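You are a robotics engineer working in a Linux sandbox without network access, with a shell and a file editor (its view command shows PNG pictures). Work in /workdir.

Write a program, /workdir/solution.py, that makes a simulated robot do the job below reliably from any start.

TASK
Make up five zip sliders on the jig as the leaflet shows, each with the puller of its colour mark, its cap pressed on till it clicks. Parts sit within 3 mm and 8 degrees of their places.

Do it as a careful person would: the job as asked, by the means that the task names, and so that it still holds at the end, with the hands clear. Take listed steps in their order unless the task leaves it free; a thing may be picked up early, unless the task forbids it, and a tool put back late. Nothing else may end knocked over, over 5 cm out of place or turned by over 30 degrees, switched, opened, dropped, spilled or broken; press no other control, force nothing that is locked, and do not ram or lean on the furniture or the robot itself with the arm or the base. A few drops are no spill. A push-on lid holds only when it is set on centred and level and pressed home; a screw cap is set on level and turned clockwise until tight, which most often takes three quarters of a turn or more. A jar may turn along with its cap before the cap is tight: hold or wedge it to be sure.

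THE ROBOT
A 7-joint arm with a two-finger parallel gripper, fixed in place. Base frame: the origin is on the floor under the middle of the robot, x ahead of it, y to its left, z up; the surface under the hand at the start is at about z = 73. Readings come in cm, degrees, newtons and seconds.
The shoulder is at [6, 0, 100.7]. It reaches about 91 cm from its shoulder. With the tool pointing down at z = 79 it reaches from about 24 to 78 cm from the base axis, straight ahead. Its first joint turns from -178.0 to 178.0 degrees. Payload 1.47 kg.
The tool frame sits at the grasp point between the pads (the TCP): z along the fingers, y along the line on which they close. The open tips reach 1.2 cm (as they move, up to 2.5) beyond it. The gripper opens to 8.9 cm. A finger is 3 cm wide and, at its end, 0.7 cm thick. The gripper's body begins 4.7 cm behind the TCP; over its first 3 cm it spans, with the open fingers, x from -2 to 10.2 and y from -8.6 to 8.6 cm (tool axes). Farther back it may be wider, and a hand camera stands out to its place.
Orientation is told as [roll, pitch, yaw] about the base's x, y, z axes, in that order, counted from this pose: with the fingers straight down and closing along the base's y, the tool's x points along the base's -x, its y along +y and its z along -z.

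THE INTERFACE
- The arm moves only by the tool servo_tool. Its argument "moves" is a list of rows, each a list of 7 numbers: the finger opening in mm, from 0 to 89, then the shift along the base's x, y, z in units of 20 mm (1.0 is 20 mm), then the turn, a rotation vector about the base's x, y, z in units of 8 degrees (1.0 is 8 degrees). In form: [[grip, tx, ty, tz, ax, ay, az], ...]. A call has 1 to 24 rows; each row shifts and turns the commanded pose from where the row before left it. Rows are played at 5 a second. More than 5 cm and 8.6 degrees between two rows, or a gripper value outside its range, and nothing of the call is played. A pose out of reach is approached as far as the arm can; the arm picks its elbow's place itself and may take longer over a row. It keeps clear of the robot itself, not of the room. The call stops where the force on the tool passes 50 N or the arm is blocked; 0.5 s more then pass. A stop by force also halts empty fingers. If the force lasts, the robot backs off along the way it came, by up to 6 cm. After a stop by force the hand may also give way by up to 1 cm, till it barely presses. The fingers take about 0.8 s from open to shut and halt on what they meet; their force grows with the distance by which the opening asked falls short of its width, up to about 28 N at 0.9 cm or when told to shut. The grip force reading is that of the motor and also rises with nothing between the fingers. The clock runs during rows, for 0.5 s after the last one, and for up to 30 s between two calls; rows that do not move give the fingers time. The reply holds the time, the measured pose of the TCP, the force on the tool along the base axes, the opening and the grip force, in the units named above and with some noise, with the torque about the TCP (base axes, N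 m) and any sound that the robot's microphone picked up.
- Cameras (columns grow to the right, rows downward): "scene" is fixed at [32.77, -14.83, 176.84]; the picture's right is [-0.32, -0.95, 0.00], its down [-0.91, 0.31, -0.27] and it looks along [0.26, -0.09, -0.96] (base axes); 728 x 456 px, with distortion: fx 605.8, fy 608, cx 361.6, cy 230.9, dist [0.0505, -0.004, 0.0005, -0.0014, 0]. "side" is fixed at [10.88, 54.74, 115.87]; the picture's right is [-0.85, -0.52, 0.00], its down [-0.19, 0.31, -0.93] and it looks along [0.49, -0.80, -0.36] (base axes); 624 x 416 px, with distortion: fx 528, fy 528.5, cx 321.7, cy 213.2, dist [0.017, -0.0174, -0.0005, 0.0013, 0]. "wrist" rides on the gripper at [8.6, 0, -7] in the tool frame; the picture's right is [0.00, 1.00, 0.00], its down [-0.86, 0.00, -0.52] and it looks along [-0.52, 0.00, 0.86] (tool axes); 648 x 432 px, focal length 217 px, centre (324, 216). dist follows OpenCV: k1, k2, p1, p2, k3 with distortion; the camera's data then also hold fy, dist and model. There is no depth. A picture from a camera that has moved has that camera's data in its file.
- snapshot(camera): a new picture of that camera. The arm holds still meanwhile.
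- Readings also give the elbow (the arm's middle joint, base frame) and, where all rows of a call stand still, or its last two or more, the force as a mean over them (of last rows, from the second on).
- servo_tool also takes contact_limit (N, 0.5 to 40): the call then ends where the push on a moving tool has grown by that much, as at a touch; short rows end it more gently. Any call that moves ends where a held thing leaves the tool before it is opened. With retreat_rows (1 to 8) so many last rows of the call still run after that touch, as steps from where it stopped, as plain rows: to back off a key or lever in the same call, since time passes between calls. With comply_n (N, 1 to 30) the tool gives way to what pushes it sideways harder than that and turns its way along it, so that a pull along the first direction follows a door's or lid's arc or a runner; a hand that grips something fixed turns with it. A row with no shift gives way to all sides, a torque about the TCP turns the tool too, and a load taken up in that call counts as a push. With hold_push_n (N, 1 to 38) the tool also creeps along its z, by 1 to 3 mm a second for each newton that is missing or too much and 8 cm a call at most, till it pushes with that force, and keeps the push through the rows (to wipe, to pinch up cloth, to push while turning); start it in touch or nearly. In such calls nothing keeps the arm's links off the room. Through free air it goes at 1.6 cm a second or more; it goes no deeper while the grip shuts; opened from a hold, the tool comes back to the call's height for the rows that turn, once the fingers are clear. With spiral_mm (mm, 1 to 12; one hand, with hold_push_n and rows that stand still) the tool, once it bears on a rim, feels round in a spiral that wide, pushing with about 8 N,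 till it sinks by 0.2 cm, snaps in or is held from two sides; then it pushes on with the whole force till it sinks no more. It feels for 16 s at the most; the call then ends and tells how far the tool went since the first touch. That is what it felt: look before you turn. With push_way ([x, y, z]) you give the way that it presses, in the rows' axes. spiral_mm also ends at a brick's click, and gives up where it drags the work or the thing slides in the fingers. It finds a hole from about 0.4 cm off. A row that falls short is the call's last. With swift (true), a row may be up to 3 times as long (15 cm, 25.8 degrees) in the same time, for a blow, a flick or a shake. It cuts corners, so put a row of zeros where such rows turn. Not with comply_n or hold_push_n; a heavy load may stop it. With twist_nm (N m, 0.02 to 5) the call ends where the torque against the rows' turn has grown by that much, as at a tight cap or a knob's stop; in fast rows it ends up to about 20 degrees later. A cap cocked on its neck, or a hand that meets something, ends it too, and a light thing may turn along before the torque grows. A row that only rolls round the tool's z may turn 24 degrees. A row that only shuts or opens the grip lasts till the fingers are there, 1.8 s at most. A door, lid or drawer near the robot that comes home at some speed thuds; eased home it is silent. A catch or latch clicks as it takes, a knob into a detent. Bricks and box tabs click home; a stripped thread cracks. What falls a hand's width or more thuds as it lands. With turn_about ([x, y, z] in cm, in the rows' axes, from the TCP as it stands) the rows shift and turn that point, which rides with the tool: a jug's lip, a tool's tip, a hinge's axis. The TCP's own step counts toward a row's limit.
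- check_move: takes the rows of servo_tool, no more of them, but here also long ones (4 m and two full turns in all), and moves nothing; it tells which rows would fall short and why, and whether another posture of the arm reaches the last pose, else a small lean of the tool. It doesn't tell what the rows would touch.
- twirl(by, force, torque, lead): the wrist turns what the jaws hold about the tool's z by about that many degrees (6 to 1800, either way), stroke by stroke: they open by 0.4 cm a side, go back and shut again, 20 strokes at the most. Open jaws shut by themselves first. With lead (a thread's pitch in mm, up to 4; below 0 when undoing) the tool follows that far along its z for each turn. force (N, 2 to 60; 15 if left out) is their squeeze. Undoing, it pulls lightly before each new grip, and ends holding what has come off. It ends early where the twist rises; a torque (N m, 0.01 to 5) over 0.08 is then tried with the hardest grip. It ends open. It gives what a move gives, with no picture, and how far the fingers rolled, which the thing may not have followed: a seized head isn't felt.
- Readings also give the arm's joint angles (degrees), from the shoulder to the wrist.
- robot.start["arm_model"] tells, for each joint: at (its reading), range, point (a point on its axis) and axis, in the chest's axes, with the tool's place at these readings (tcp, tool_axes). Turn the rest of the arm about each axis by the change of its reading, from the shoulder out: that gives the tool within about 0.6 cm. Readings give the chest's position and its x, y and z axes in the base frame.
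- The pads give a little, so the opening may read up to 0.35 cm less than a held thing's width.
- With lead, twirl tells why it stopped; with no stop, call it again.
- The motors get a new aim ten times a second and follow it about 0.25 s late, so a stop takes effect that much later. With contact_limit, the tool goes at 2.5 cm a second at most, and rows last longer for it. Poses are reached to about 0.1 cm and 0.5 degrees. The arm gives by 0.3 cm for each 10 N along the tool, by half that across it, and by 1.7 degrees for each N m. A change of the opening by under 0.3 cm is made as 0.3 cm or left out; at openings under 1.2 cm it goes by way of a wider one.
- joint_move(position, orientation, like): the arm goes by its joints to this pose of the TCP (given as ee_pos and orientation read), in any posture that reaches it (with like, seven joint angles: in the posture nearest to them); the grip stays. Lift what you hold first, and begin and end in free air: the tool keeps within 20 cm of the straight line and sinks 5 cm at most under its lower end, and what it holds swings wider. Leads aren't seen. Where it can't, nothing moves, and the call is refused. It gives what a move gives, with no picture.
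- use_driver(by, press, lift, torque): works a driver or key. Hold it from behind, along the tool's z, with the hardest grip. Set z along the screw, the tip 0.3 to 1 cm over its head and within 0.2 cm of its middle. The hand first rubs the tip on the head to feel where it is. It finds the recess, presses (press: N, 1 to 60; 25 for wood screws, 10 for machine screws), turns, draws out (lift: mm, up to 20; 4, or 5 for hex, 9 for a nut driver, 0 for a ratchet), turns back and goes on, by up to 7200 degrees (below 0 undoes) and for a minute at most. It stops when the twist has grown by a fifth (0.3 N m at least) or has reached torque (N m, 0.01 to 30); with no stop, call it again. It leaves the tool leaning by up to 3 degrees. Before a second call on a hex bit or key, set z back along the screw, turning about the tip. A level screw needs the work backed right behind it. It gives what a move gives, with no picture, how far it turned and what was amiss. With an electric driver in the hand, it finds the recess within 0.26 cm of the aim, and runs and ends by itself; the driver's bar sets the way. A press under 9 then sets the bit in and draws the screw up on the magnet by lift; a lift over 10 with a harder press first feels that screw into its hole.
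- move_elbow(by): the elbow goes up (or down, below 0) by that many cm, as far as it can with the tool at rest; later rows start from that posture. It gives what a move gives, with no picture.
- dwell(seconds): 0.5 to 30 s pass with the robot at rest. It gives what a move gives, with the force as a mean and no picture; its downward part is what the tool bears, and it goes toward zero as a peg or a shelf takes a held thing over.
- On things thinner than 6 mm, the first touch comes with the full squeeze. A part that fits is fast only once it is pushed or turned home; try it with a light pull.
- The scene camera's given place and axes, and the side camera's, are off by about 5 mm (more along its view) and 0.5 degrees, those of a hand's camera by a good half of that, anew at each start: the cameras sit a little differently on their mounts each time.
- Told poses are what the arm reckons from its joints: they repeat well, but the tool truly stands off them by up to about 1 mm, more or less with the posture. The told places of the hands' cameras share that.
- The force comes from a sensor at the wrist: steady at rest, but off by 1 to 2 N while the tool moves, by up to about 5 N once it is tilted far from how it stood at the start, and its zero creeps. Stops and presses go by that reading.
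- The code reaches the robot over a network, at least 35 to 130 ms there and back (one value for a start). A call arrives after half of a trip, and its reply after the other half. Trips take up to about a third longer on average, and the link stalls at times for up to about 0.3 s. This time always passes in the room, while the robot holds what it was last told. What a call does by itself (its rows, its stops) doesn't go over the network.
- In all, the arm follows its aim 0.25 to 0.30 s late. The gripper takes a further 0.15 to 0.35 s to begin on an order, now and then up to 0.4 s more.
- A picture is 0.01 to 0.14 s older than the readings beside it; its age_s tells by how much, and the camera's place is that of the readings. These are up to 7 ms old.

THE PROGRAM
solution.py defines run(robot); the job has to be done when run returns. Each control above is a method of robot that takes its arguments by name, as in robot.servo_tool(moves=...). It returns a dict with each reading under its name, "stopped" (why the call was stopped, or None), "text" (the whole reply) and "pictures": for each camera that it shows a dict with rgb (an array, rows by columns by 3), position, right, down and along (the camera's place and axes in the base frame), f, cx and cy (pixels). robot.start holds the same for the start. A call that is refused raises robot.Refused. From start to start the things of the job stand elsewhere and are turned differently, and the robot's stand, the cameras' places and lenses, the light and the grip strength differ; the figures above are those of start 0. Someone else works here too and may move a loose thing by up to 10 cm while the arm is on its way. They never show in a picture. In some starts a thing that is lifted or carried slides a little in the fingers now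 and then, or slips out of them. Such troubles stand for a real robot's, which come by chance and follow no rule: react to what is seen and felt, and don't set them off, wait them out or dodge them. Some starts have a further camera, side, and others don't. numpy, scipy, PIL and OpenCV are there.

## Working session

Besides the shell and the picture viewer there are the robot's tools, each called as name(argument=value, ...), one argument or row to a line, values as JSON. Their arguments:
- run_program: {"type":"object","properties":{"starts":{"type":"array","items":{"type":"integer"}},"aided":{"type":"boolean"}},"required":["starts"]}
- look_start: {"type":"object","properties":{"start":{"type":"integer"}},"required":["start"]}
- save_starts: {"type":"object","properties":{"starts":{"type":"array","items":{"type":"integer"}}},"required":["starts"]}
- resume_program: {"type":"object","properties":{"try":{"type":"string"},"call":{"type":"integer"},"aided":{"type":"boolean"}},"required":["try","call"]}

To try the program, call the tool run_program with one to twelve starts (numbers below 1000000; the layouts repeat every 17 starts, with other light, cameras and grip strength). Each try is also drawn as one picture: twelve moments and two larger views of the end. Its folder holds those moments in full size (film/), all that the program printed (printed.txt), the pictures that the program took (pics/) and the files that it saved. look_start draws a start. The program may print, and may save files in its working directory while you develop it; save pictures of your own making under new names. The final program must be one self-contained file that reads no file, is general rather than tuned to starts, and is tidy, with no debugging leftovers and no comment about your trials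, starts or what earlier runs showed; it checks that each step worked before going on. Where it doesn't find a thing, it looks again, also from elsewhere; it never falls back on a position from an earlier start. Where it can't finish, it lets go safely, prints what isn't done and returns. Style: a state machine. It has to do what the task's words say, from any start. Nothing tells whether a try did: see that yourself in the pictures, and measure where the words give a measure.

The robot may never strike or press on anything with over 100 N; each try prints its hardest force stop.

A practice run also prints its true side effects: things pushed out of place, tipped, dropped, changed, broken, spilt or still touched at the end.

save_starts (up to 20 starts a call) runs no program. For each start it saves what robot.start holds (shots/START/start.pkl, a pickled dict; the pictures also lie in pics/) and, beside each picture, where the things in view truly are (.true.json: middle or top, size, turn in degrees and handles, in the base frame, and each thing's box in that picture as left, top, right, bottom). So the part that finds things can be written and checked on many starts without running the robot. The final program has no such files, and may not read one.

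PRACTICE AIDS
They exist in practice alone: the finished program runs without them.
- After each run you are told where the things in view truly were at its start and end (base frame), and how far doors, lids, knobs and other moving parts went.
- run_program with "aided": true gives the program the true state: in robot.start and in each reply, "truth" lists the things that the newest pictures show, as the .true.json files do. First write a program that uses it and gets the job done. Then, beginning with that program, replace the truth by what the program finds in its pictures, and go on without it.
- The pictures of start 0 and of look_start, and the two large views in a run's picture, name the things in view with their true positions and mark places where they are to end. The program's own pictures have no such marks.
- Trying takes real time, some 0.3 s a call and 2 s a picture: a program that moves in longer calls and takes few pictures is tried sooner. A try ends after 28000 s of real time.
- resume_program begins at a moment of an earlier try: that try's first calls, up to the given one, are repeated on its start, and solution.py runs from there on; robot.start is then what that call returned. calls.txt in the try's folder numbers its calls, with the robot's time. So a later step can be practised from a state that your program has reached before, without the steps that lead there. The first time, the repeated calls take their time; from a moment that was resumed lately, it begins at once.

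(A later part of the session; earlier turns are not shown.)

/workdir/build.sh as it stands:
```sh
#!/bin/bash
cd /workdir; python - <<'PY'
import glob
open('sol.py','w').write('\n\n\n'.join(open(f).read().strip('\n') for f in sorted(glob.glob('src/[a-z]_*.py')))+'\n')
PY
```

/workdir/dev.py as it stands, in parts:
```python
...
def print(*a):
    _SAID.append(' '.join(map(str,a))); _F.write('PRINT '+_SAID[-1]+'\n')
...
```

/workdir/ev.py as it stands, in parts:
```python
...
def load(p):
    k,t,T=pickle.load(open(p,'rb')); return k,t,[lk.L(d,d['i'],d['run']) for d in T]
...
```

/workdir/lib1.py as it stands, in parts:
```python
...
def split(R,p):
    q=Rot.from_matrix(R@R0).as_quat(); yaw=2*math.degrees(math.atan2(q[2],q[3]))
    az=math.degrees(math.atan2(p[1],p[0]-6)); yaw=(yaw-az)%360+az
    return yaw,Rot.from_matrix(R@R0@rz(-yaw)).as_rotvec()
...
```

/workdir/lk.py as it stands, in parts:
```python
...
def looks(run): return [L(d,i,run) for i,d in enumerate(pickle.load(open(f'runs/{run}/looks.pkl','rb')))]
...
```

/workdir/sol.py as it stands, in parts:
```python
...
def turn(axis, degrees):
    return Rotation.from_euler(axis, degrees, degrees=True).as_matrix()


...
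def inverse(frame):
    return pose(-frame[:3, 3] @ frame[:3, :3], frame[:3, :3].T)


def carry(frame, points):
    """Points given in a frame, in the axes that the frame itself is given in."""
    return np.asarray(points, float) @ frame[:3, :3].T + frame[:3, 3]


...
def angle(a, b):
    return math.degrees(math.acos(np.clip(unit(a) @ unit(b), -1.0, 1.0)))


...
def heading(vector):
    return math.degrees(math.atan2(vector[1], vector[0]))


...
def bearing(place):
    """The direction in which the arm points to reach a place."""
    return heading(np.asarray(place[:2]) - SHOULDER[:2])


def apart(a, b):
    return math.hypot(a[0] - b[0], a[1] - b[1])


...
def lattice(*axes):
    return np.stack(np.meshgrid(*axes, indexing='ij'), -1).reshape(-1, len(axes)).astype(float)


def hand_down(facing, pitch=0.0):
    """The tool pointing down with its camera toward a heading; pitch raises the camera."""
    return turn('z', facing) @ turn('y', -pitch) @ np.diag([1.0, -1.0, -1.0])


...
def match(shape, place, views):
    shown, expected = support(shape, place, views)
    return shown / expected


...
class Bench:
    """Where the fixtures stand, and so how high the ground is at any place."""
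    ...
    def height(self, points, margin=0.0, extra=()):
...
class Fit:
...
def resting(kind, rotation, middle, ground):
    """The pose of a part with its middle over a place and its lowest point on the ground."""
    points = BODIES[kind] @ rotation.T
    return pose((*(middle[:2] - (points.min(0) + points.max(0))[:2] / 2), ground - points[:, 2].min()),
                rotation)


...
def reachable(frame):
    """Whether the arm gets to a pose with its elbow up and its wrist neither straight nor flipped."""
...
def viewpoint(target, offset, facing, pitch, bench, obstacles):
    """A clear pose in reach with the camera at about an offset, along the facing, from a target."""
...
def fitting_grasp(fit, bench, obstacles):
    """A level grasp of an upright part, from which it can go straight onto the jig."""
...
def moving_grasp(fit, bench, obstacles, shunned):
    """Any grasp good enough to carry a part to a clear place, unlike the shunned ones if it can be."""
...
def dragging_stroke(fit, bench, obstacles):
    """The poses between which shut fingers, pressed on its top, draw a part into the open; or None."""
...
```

View /workdir/runs/031_start125/film.png

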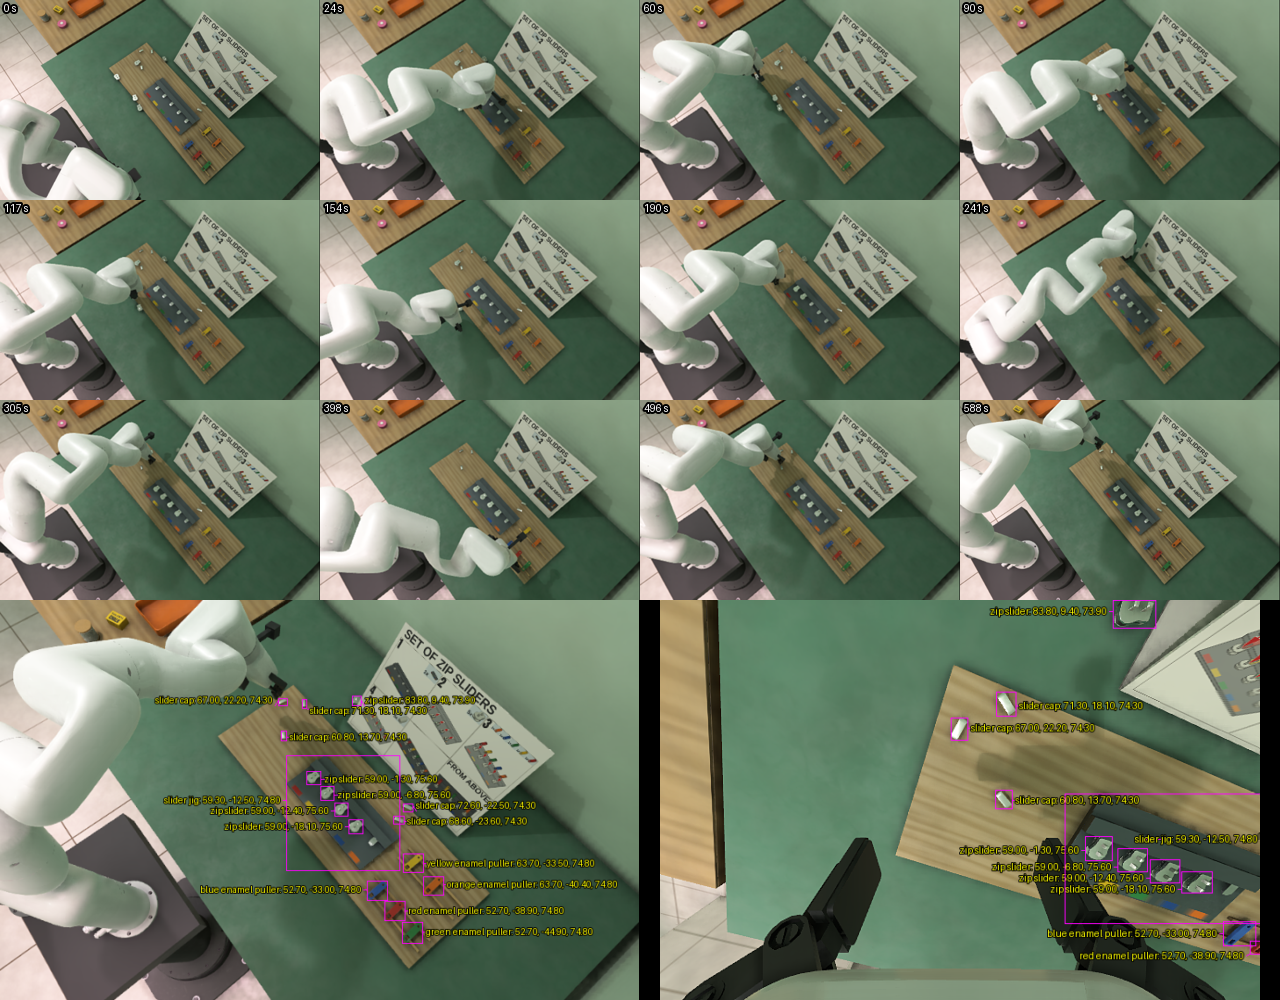

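```bash
cd /workdir && cp sol.py sol_v2.py; ls runs/031_start125/pics/*.png | wc -l; ls runs/031_start125/film; python - <<'EOF'
import glob,json
for f in sorted(glob.glob('runs/031_start125/pics/*wrist.json')):
    d=json.load(open(f)); print(f.split('/')[-1][:3],[round(x) for x in d['position']],end='; ')
EOF
```

```text
141
00_0s.png
01_24s.png
02_60s.png
03_90s.png
04_117s.png
05_154s.png
06_190s.png
07_241s.png
08_305s.png
09_398s.png
10_496s.png
11_588s.png
000 [15, -30, 107]; 004 [58, -5, 112]; 006 [62, -12, 92]; 016 [61, -12, 86]; 019 [60, -17, 87]; 021 [60, -7, 87]; 024 [51, -13, 98]; 026 [51, -38, 98]; 028 [64, -38, 98]; 031 [64, -12, 98]; 033 [64, 15, 98]; 035 [51, 15, 98]; 038 [48, 18, 86]; 040 [47, 23, 86]; 042 [51, 14, 86]; 061 [64, -1, 85]; 074 [62, -1, 88]; 076 [49, 2, 86]; 079 [50, 7, 86]; 081 [50, -3, 86]; 095 [64, -7, 85]; 107 [62, -7, 88]; 109 [49, -4, 86]; 111 [49, 1, 85]; 113 [48, -9, 85]; 134 [54, 9, 86]; 137 [54, 14, 86]; 139 [56, 4, 86]; 150 [64, -12, 85]; 162 [62, -13, 88]; 165 [74, 10, 86]; 167 [76, 16, 85]; 169 [77, 6, 85]; 182 [74, 10, 85]; 184 [77, 6, 86]; 189 [62, 18, 86]; 191 [62, 23, 86]; 193 [65, 13, 86]; 206 [64, -18, 85]; 217 [62, -19, 88]; 219 [68, -23, 87]; 221 [65, -21, 88]; 224 [69, -18, 87]; 226 [73, -23, 87]; 230 [71, 18, 86]; 232 [67, 22, 87]; 234 [48, -10, 98]; 236 [48, -35, 98]; 238 [61, -35, 98]; 240 [61, -10, 98]; 242 [61, 18, 98]; 245 [48, 18, 98]; 247 [62, 14, 86]; 249 [71, 18, 86]; 251 [67, 22, 86]; 255 [69, -24, 87]; 258 [65, -21, 87]; 262 [69, -19, 87]; 264 [73, -23, 87]; 266 [51, -17, 98]; 268 [51, -42, 98]; 270 [64, -42, 98]; 272 [64, -17, 98]; 274 [64, 11, 98]; 277 [51, 11, 98]; 282 [62, 14, 86]; 286 [69, -23, 87]; 288 [65, -21, 88]; 292 [69, -18, 87]; 294 [73, -23, 87]; 298 [51, -34, 86]; 300 [55, -31, 86]; 304 [71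, 18, 86]; 306 [67, 22, 86]; 308 [53, -9, 98]; 311 [53, -34, 98]; 313 [66, -34, 98]; 315 [66, -9, 98]; 317 [66, 19, 98]; 319 [53, 19, 98]; 321 [55, 1, 87]; 323 [58, -2, 87]; 325 [62, 14, 86]; 327 [67, 22, 86]; 329 [71, 18, 86]; 333 [73, -23, 87]; 335 [69, -24, 87]; 337 [47, -13, 98]; 339 [47, -38, 98]; 341 [60, -38, 98]; 343 [60, -13, 98]; 345 [60, 15, 98]; 347 [47, 15, 98]; 353 [62, 14, 86]; 357 [68, -23, 87]; 359 [65, -21, 88]; 362 [69, -18, 87]; 364 [54, -16, 87]; 366 [59, -13, 87]; 369 [73, -22, 87]; 373 [71, 18, 86]; 375 [67, 22, 86]; 377 [54, -15, 98]; 379 [54, -40, 98]; 381 [67, -40, 98]; 383 [67, -15, 98]; 385 [67, 13, 98]; 387 [54, 13, 98]; 389 [62, 14, 86]; 392 [67, 22, 86]; 394 [71, 18, 86]; 397 [73, -22, 87]; 399 [69, -23, 87]; 403 [51, -34, 86]; 405 [55, -31, 86]; 407 [50, -9, 98]; 409 [50, -34, 98]; 411 [63, -34, 98]; 413 [63, -9, 98]; 416 [63, 19, 98]; 418 [50, 19, 98]; 423 [62, 14, 86]; 425 [67, 22, 86]; 427 [71, 18, 86]; 430 [73, -23, 87]; 432 [69, -24, 87]; 435 [49, -16, 98]; 437 [49, -41, 98]; 439 [62, -41, 98]; 441 [62, -16, 98]; 443 [62, 12, 98]; 445 [49, 12, 98]; 447 [62, 14, 86]; 451 [68, -23, 87]; 453 [65, -21, 88]; 456 [69, -18, 87]; 458 [73, -23, 87]; 462 [71, 18, 86]; 464 [67, 22, 86]; 
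```

```bash
cd /workdir && python - <<'EOF'
import cv2,numpy as np
P='runs/031_start125/pics/%03d_wrist.png'
im=[cv2.imread(P%k) for k in (165,169,182,184,242,317)]
cv2.imwrite('v/a.png',np.vstack([np.hstack(im[0:2]),np.hstack(im[2:4]),np.hstack(im[4:6])]))
EOF
awk '{d=$2-p; p=$2; printf "%s(%s %.1f) ", $1, substr($4,1,4), d} ' runs/031_start125/calls.txt | grep -o "14[0-9](.*17[5-9](" | cut -c1-700
```

```text
140(snap 0.1) 141(serv 1.4) 142(snap 0.1) 143(serv 5.2) 144(serv 5.0) 145(serv 1.0) 146(serv 3.0) 147(serv 1.9) 148(serv 1.4) 149(serv 1.0) 150(serv 1.0) 151(serv 5.2) 152(serv 1.0) 153(snap 0.1) 154(serv 1.3) 155(snap 0.0) 156(serv 1.1) 157(serv 1.8) 158(serv 1.0) 159(snap 0.1) 160(serv 1.5) 161(snap 0.1) 162(serv 1.4) 163(snap 0.3) 164(serv 3.2) 165(serv 1.1) 166(serv 1.0) 167(serv 3.0) 168(serv 1.4) 169(serv 1.0) 170(serv 1.0) 171(serv 2.8) 172(serv 1.0) 173(serv 3.1) 174(serv 1.4) 175(snap 0.1) 176(serv 1.6) 177(serv 1.4) 178(serv 0.8) 179(
```

View /workdir/v/a.png

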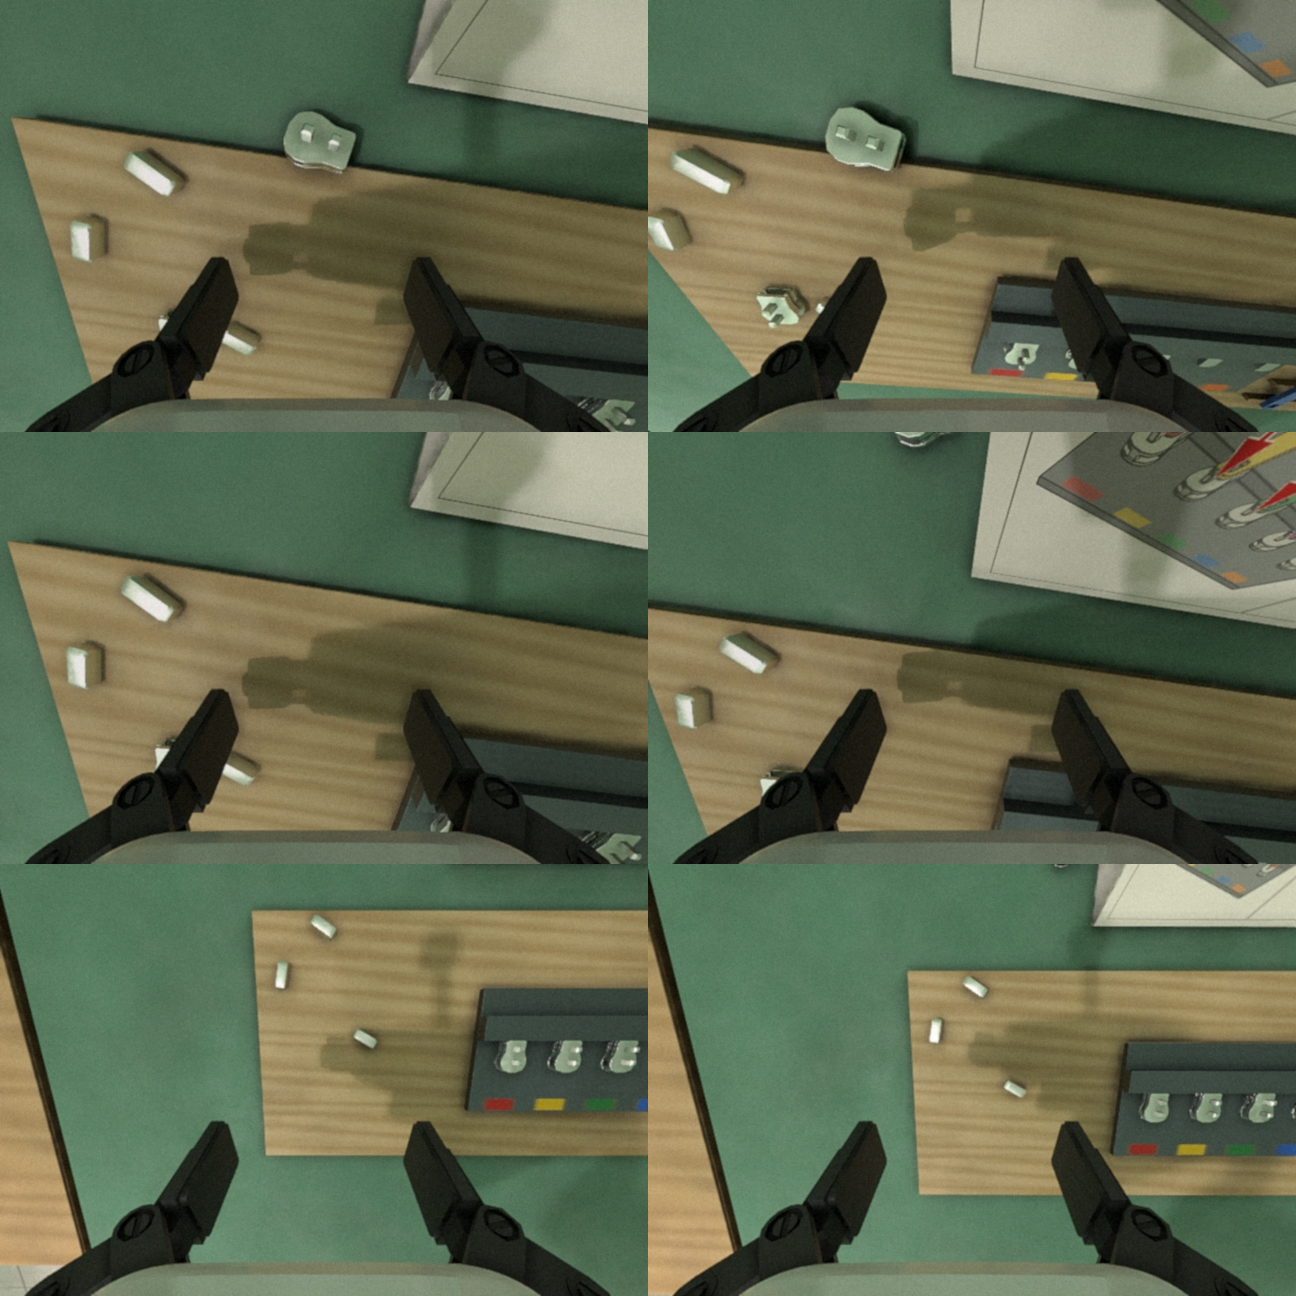

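```bash
cd /workdir && cat > solution.py <<'EOF'
def run(robot):
    r=robot.start; print(r['t'],r['ee_pos'],r['orientation'],r['opening'],r['contact_force'],r['stopped'])
EOF
```

```text
(no output)
```

resume_program(
  try="031_start125",
  call=144,
  aided=true,
)

```text
start 125: the program ran to its end; ended at 233 s after 0 calls; force stops 0; side effects: none; picture: runs/032_start125/film.png
truly, at the start (base frame, cm): zip slider middle [60.8, 17.5, 74.8], turned -88.0 degrees; red enamel puller middle [52.7, -38.9, 74.8], turned -87.0 degrees; zip slider middle [46.1, -3.6, 74.4], turned -20.0 degrees; yellow enamel puller middle [63.7, -33.5, 74.8], turned -91.0 degrees; zip slider middle [47.2, 17.5, 74.8], turned 174.0 degrees; green enamel puller middle [52.7, -44.9, 74.8], turned -88.0 degrees; zip slider middle [74.0, 10.2, 74.4], turned 167.0 degrees; blue enamel puller middle [52.7, -33.0, 74.8], turned -90.0 degrees; zip slider middle [47.5, 2.0, 74.8], turned -20.0 degrees; orange enamel puller middle [63.7, -40.4, 74.8], turned -88.0 degrees; slider cap middle [68.6, -23.6, 74.3], turned 25.0 degrees; slider cap middle [71.3, 18.1, 74.3], turned 147.0 degrees; slider cap middle [60.8, 13.7, 74.3], turned 151.0 degrees; slider cap middle [72.6, -22.5, 74.3], turned 21.0 degrees; slider cap middle [67.0, 22.2, 74.3], turned 80.0 degrees
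truly, at the end (base frame, cm): zip slider middle [60.8, 17.5, 74.8], turned -88.0 degrees; red enamel puller middle [52.7, -38.9, 74.8], turned -87.0 degrees; zip slider middle [59.0, -12.4, 75.6], turned -90.0 degrees; yellow enamel puller middle [63.7, -33.5, 74.8], turned -91.0 degrees; zip slider middle [59.0, -1.3, 75.6], turned -90.0 degrees; green enamel puller middle [52.7, -44.9, 74.8], turned -88.0 degrees; zip slider middle [83.8, 9.4, 73.9], turned -164.0 degrees; blue enamel puller middle [52.7, -33.0, 74.8], turned -90.0 degrees; zip slider middle [59.0, -6.8, 75.6], turned -90.0 degrees; orange enamel puller middle [63.7, -40.4, 74.8], turned -88.0 degrees; slider cap middle [68.6, -23.6, 74.3], turned 25.0 degrees; slider cap middle [71.3, 18.1, 74.3], turned 147.0 degrees; slider cap middle [60.8, 13.7, 74.3], turned 151.0 degrees; slider cap middle [72.6, -22.5, 74.3], turned 21.0 degrees; slider cap middle [67.0, 22.2, 74.3], turned 80.0 degrees; leaflet middle [86.8, -14.7, 86.3], turned -90.0 degrees
233.3 [74.64, 10.24, 79.43] [-3.7, -0.1, -10.2] 4.41 [0.0, -0.6, 0.2] None
```

```bash
cd /workdir && cp sol_v2.py solution.py && cat > far0.py <<'EOF'
import pickle,glob,numpy as np, sol as S
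np.set_printoptions(precision=1,suppress=True,linewidth=170)
B={}
for r in sorted(glob.glob('runs/0[123]*/looks.pkl'),reverse=True):
    st=int(r.split('start')[1].split('/')[0])
    if st%17 in B: continue
    D=pickle.load(open(r,'rb'))
    if not D or not D[-1]['bench']: continue
    b=D[-1]['bench']
    t=[t for d in D for t in d['truth'] or [] if 'leaflet' in t['name']][:1]
    B[st%17]=(b['jig'],b['board'],b['leaflet'])
    print(st,b['jig'][:3,3],b['board'][:3,3],b['leaflet'][:3,3],round(S.heading(b['leaflet'][:3,0]),1),t and (t[0]['centre'],t[0]['size'],t[0]['yaw']))
pickle.dump(B,open('benches.pkl','wb'))
EOF
OMP_NUM_THREADS=1 timeout 500 python far0.py
```

```text
9 [ 59.4 -12.5  74.7] [ 60.  -12.5  73.9] [77.6 -8.8 73.7] 2.1 ([87.3, -8.4, 86.3], [42.0, 19.3, 26.5], -88.0)
6 [ 59.5 -12.5  74.8] [ 60.  -12.4  74. ] [ 77.2 -14.6  73.7] -0.2 ([86.8, -14.7, 86.3], [42.0, 19.3, 26.5], -90.0)
4 [ 59.4 -12.5  74.8] [ 60.  -12.5  74. ] [77.6 -5.1 73.7] -1.6 ([87.3, -5.4, 86.3], [42.0, 19.3, 26.5], -92.0)
39 [ 59.4 -12.5  74.7] [ 60.  -12.4  73.9] [ 78.4 -16.7  73.6] -0.1 ([88.0, -16.8, 86.3], [42.0, 19.3, 26.5], -90.0)
34 [ 59.4 -22.5  74.7] [ 59.9 -22.5  73.9] [ 76.7 -22.4  73.6] 0.1 ([86.5, -22.5, 86.3], [42.0, 19.3, 26.5], -90.0)
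32 [64.4 -2.6 74.7] [65.  -2.6 73.9] [81.4  4.4 73.6] -3.6 []
25 [ 59.4 -12.5  74.8] [ 60.  -12.5  74. ] [ 76.4 -11.2  73.7] -0.4 ([86.0, -11.3, 86.3], [42.0, 19.3, 26.5], -90.0)
29 [ 64.4 -12.5  74.8] [ 65.  -12.5  74. ] [82.4 -9.5 73.7] 3.1 ([92.1, -9.0, 86.3], [42.0, 19.3, 26.5], -87.0)
28 [ 59.4 -12.5  74.8] [ 59.9 -12.5  74. ] [ 76.2 -14.1  73.7] -0.8 ([85.9, -14.2, 86.3], [42.0, 19.3, 26.5], -91.0)
24 [ 59.4 -22.6  74.7] [ 60.  -22.5  73.9] [ 77.1 -19.6  73.7] -0.0 ([86.9, -19.6, 86.3], [42.0, 19.3, 26.5], -90.0)
18 [64.4  2.5 74.7] [65.   2.5 73.9] [81.9 -0.8 73.7] -2.8 ([91.6, -1.2, 86.3], [42.0, 19.3, 26.5], -93.0)
20 [59.4 -7.5 74.7] [60.  -7.4 73.9] [77.  -5.6 73.6] 1.9 ([86.7, -5.3, 86.3], [42.0, 19.3, 26.5], -88.0)
19 [ 59.5 -12.7  74.8] [ 60.1 -12.6  74. ] [ 77.2 -16.8  73.7] 2.2 ([86.7, -16.2, 86.3], [42.0, 19.3, 26.5], -88.0)
14 [ 59.3 -12.6  74.7] [ 59.9 -12.5  73.9] [ 76.7 -12.5  73.6] -0.0 ([86.5, -12.5, 86.3], [42.0, 19.3, 26.5], -90.0)
10 [59.4 -2.5 74.7] [59.9 -2.5 73.9] [76.3 -6.4 73.7] 2.8 []
16 [ 59.4 -22.6  74.8] [ 60.  -22.5  74. ] [ 76.9 -23.8  73.7] 4.5 ([86.6, -23.0, 86.3], [42.0, 19.3, 26.5], -85.0)
13 [ 59.4 -12.5  74.8] [ 60.  -12.4  74. ] [ 76.8 -15.8  73.7] -0.5 ([86.5, -16.0, 86.3], [42.0, 19.3, 26.5], -90.0)
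```

```bash
cd /workdir && cat > far1.py <<'EOF'
import pickle,sys,time,numpy as np, sol as S
B=pickle.load(open('benches.pkl','rb')); rng=np.random.default_rng(int(sys.argv[1])); N=int(sys.argv[2])
res=[]
while len(res)<N:
    k=list(B)[rng.integers(len(B))]; b=S.Bench(*B[k]); kind=['slider','cap','puller'][rng.choice(3,p=[.45,.45,.1])]
    # a start place as the layouts have them, then moved by up to 10 cm
    p=S.carry(b.board,(rng.uniform(9,15),rng.uniform(-12,39),0) if kind!='puller' else (rng.choice([-7.3,3.7]),rng.uniform(-32.5,-20),0))
    p=p+S.turn('z',rng.uniform(0,360))[:,0]*rng.uniform(5,10)
    ring=p+S.lattice([-2.2,0,2.2],[-2.2,0,2.2],[0]); h=b.height(ring)
    R=np.hypot(p[0]-6,p[1]); L=S.carry(S.inverse(b.leaflet),p)
    if np.ptp(h)>0.01 or (R<72 and L[0]<-4): continue
    place=S.resting(kind,S.turn('z',rng.uniform(0,360)),p,h[0]); fit=S.Fit(kind,place,True,5,1)
    t=time.time(); g=S.fitting_grasp(fit,b,[]); how='fit'
    if not g: g=S.moving_grasp(fit,b,[],[]); how='move'
    if not g: g=S.dragging_stroke(fit,b,[]); how='drag' if g else 'NONE'
    ground=np.r_[p[:2],h[0]]; f=S.bearing(ground)
    vs=[S.viewpoint(ground,(0,0,12.5),f,12,b,[])]+[S.viewpoint(ground,(2.5,s*5,12),f,0,b,[]) for s in (1,-1)]
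    ok=[S.reachable(v) for v in vs]
    res.append((R,how,all(ok)))
    if how in('drag','NONE') or not all(ok): print(kind,how,'R %.0f'%R,p.round(1),'behind %.1f beside %.1f'%(L[0],abs(L[1])-21),ok,[round(v[2,3]-h[0],1) for v in vs],'%.1fs'%(time.time()-t))
for lo in range(60,96,4):
    r=[x for x in res if lo<=x[0]<lo+4]; print(lo,len(r),{h:sum(x[1]==h for x in r) for h in('fit','move','drag','NONE')},sum(x[2] for x in r))
EOF
OMP_NUM_THREADS=1 timeout 550 python far1.py 0 120
```

```text
cap NONE R 82 [83.8 25.8 73.9] behind 5.4 beside 21.5 [True, True, True] [np.float64(3.9), np.float64(2.9), np.float64(2.9)] 2.3s
puller NONE R 81 [ 54.1 -64.7  73.9] behind -23.0 beside 24.1 [True, True, True] [np.float64(4.1), np.float64(3.7), np.float64(3.6)] 4.6s
puller NONE R 73 [ 55.  -54.1  74. ] behind -24.3 beside 7.4 [True, True, True] [np.float64(3.9), np.float64(5.0), np.float64(5.0)] 22.7s
cap NONE R 85 [82.5 36.8 73.9] behind 8.4 beside 21.9 [True, True, True] [np.float64(3.0), np.float64(2.8), np.float64(2.8)] 0.8s
puller NONE R 80 [ 73.9 -42.   74. ] behind -10.2 beside 11.0 [True, True, True] [np.float64(3.9), np.float64(3.9), np.float64(3.9)] 3.5s
cap NONE R 78 [81.6 17.4 73.9] behind 5.0 beside 5.1 [True, True, True] [np.float64(5.7), np.float64(4.0), np.float64(17.0)] 3.6s
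cap NONE R 85 [77.4 45.9 73.9] behind -6.8 beside 25.5 [True, True, True] [np.float64(3.6), np.float64(2.8), np.float64(3.7)] 1.0s
puller NONE R 75 [ 69.  -40.8  73.9] behind -7.7 beside 7.3 [True, True, True] [np.float64(3.9), np.float64(5.0), np.float64(5.0)] 8.0s
puller NONE R 78 [ 75.  -36.5  74. ] behind -8.8 beside 5.6 [True, True, True] [np.float64(3.9), np.float64(3.9), np.float64(3.9)] 7.7s
cap NONE R 79 [ 78.4 -31.4  74. ] behind 1.5 beside 5.3 [True, True, True] [np.float64(3.9), np.float64(11.2), np.float64(3.9)] 2.7s
cap NONE R 84 [83.1 32.9 73.9] behind -0.5 beside 12.7 [True, True, True] [np.float64(3.6), np.float64(3.6), np.float64(3.6)] 1.0s
puller NONE R 74 [ 64.9 -44.4  74. ] behind -12.2 beside 8.8 [True, True, True] [np.float64(3.9), np.float64(5.0), np.float64(5.0)] 12.5s
slider NONE R 80 [82.9 20.4 73.9] behind 7.9 beside 5.5 [True, True, True] [np.float64(10.9), np.float64(7.5), np.float64(19.6)] 3.9s
cap NONE R 81 [84.5 18.1 74. ] behind 3.6 beside 6.4 [True, True, True] [np.float64(3.9), np.float64(3.6), np.float64(11.7)] 1.8s
cap NONE R 85 [79.2 42.3 73.9] behind -4.8 beside 22.0 [True, True, True] [np.float64(3.6), np.float64(3.7), np.float64(3.7)] 0.8s
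puller NONE R 77 [ 59.5 -55.9  73.9] behind -17.3 beside 12.4 [True, True, True] [np.float64(3.9), np.float64(3.9), np.float64(3.9)] 5.2s
slider NONE R 83 [84.4 28.1 73.9] behind 1.4 beside 2.9 [True, True, True] [np.float64(3.9), np.float64(3.6), np.float64(7.2)] 1.8s
60 0 {'fit': 0, 'move': 0, 'drag': 0, 'NONE': 0} 0
64 1 {'fit': 1, 'move': 0, 'drag': 0, 'NONE': 0} 1
68 12 {'fit': 5, 'move': 7, 'drag': 0, 'NONE': 0} 12
72 48 {'fit': 0, 'move': 45, 'drag': 0, 'NONE': 3} 48
76 38 {'fit': 0, 'move': 32, 'drag': 0, 'NONE': 6} 38
80 17 {'fit': 0, 'move': 12, 'drag': 0, 'NONE': 5} 17
84 4 {'fit': 0, 'move': 1, 'drag': 0, 'NONE': 3} 4
88 0 {'fit': 0, 'move': 0, 'drag': 0, 'NONE': 0} 0
92 0 {'fit': 0, 'move': 0, 'drag': 0, 'NONE': 0} 0
```

```bash
cd /workdir && cat > moves.py <<'EOF'
import pickle,glob,numpy as np, sol as S,re
seen=set()
for r in sorted(glob.glob('runs/0*/log.txt')):
    L=open(r).read().split('\n'); look=-1; hits=[]
    for l in L:
        if l.startswith('   LOOK'): look=int(l.split()[1])
        if 'SETBACK' in l and ('did not shut' in l or 'met something' in l): hits.append((look,l.strip()))
    if not hits: continue
    try: D=pickle.load(open(r.replace('log.txt','looks.pkl'),'rb'))
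    except Exception: continue
    for k,l in hits:
        if not D[k]['truth'] or not D[k].get('part'): continue
        p=D[k]['part'][1]; t=min(D[k]['truth'],key=lambda t:S.apart(t['centre'],p))
        before=[x['centre'] for d in D[max(0,k-60):k+1] for x in d['truth'] or [] if x['name']==t['name']]
        after=[x['centre'] for d in D[k+1:k+4] for x in d['truth'] or [] if x['name']==t['name']]
        if any(S.apart(a,t['centre'])<2.5 for a in after): continue
        new=[a for a in after if min(S.apart(a,b) for b in before)>1 and S.apart(a,t['centre'])<12][:1]
        print(r[5:-8],t['name'],t['centre'],'->',new,[round(S.apart(a,t['centre']),1) for a in new])
EOF
OMP_NUM_THREADS=1 timeout 500 python moves.py; cat runs/021*/printed.txt runs/031*/printed.txt | grep -c "did not shut"
```

```text
012_start1 zip slider [65.2, 40.8, 74.5] -> [[58.7, 45.6, 73.9]] [8.1]
019_start18 slider cap [77.1, 19.4, 74.3] -> [[72.5, 22.7, 74.3]] [5.7]
019_start28 zip slider [45.8, 21.4, 74.4] -> [[43.5, 30.7, 73.9]] [9.6]
3
```

```bash
cd /workdir && python - <<'EOF'
import glob,re,numpy as np,sol as S
rows=[]
for f in sorted(glob.glob('runs/0[123]*/log.txt')):
    for l in open(f):
        m=re.match(r'   t \S+ p (\[.*?\]) o (\[.*?\]) F (\[.*?\]) op (\S+)',l)
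        if m and 'stopped' not in l:
            o=eval(m[2]); F=eval(m[3]); R=S.turn('xyz',o)@S.hand_down(180); rows.append((S.angle(R[:,2],-S.UP),*F))
r=np.array(rows)
for lo in range(0,70,10):
    x=r[(r[:,0]>=lo)&(r[:,0]<lo+10)]
    if len(x): print(lo,len(x),np.percentile(x[:,3],[2,50,98]).round(1))
EOF
```

```text
0 22688 [-0.6  0.1  2.5]
10 3435 [-0.6  0.1  0.9]
20 949 [-0.7  0.1  1. ]
30 246 [-0.8  0.1  1.5]
40 116 [-0.6  0.2  1.3]
50 118 [-1.   0.4  2.1]
60 299 [-0.9  0.5  2. ]
```

```bash
cd /workdir; cmp solution.py sol_v2.py && echo same; ./build.sh; cmp sol.py sol_v2.py && echo src_same; wc -l src/*.py; ls
```

```text
same
src_same
  126 src/a_head.py
  128 src/b_shapes.py
  195 src/c_view.py
   86 src/d_find.py
  276 src/e_bench.py
  298 src/f_plan.py
  139 src/g_hand.py
  623 src/h_job.py
 1871 total
bench.pkl
benches.pkl
build.sh
cal0.npy
cal1.py
cases
collect1.py
crops.pkl
dev.py
diag.py
dr.py
drops.py
ds.py
e1.py
e2.py
e3.py
e4.py
e5.py
e6.py
e7.py
e8.py
ed.py
ef.py
ev.py
far0.py
far1.py
fin.py
fits.pkl
fits2.pkl
geo.py
lib0.py
lib1.py
lk.py
m1.py
m2.py
mk.sh
mkcases.py
mks.sh
mont.py
mounts.pkl
moves.py
off.py
pics
runs
sb.py
shots
show.py
slides.py
slips.py
sol.py
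sol_v1.py
sol_v2.py
solution.py
sp.py
src
start0
stress.py
stress3.py
stress4.py
t1.py
t10.py
t11.py
t12.py
t13.py
t14.py
t15.py
t16.py
t17.py
t18.py
t19.py
t2.py
t20.py
t21.py
t22.py
t23.py
t24.py
t25.py
t26.py
t27.py
t28.py
t29.py
t3.py
t30.py
t31.py
t32.py
t4.py
t5.py
t6.py
t7.py
t8.py
t9.py
tr.py
v
x1.py
```

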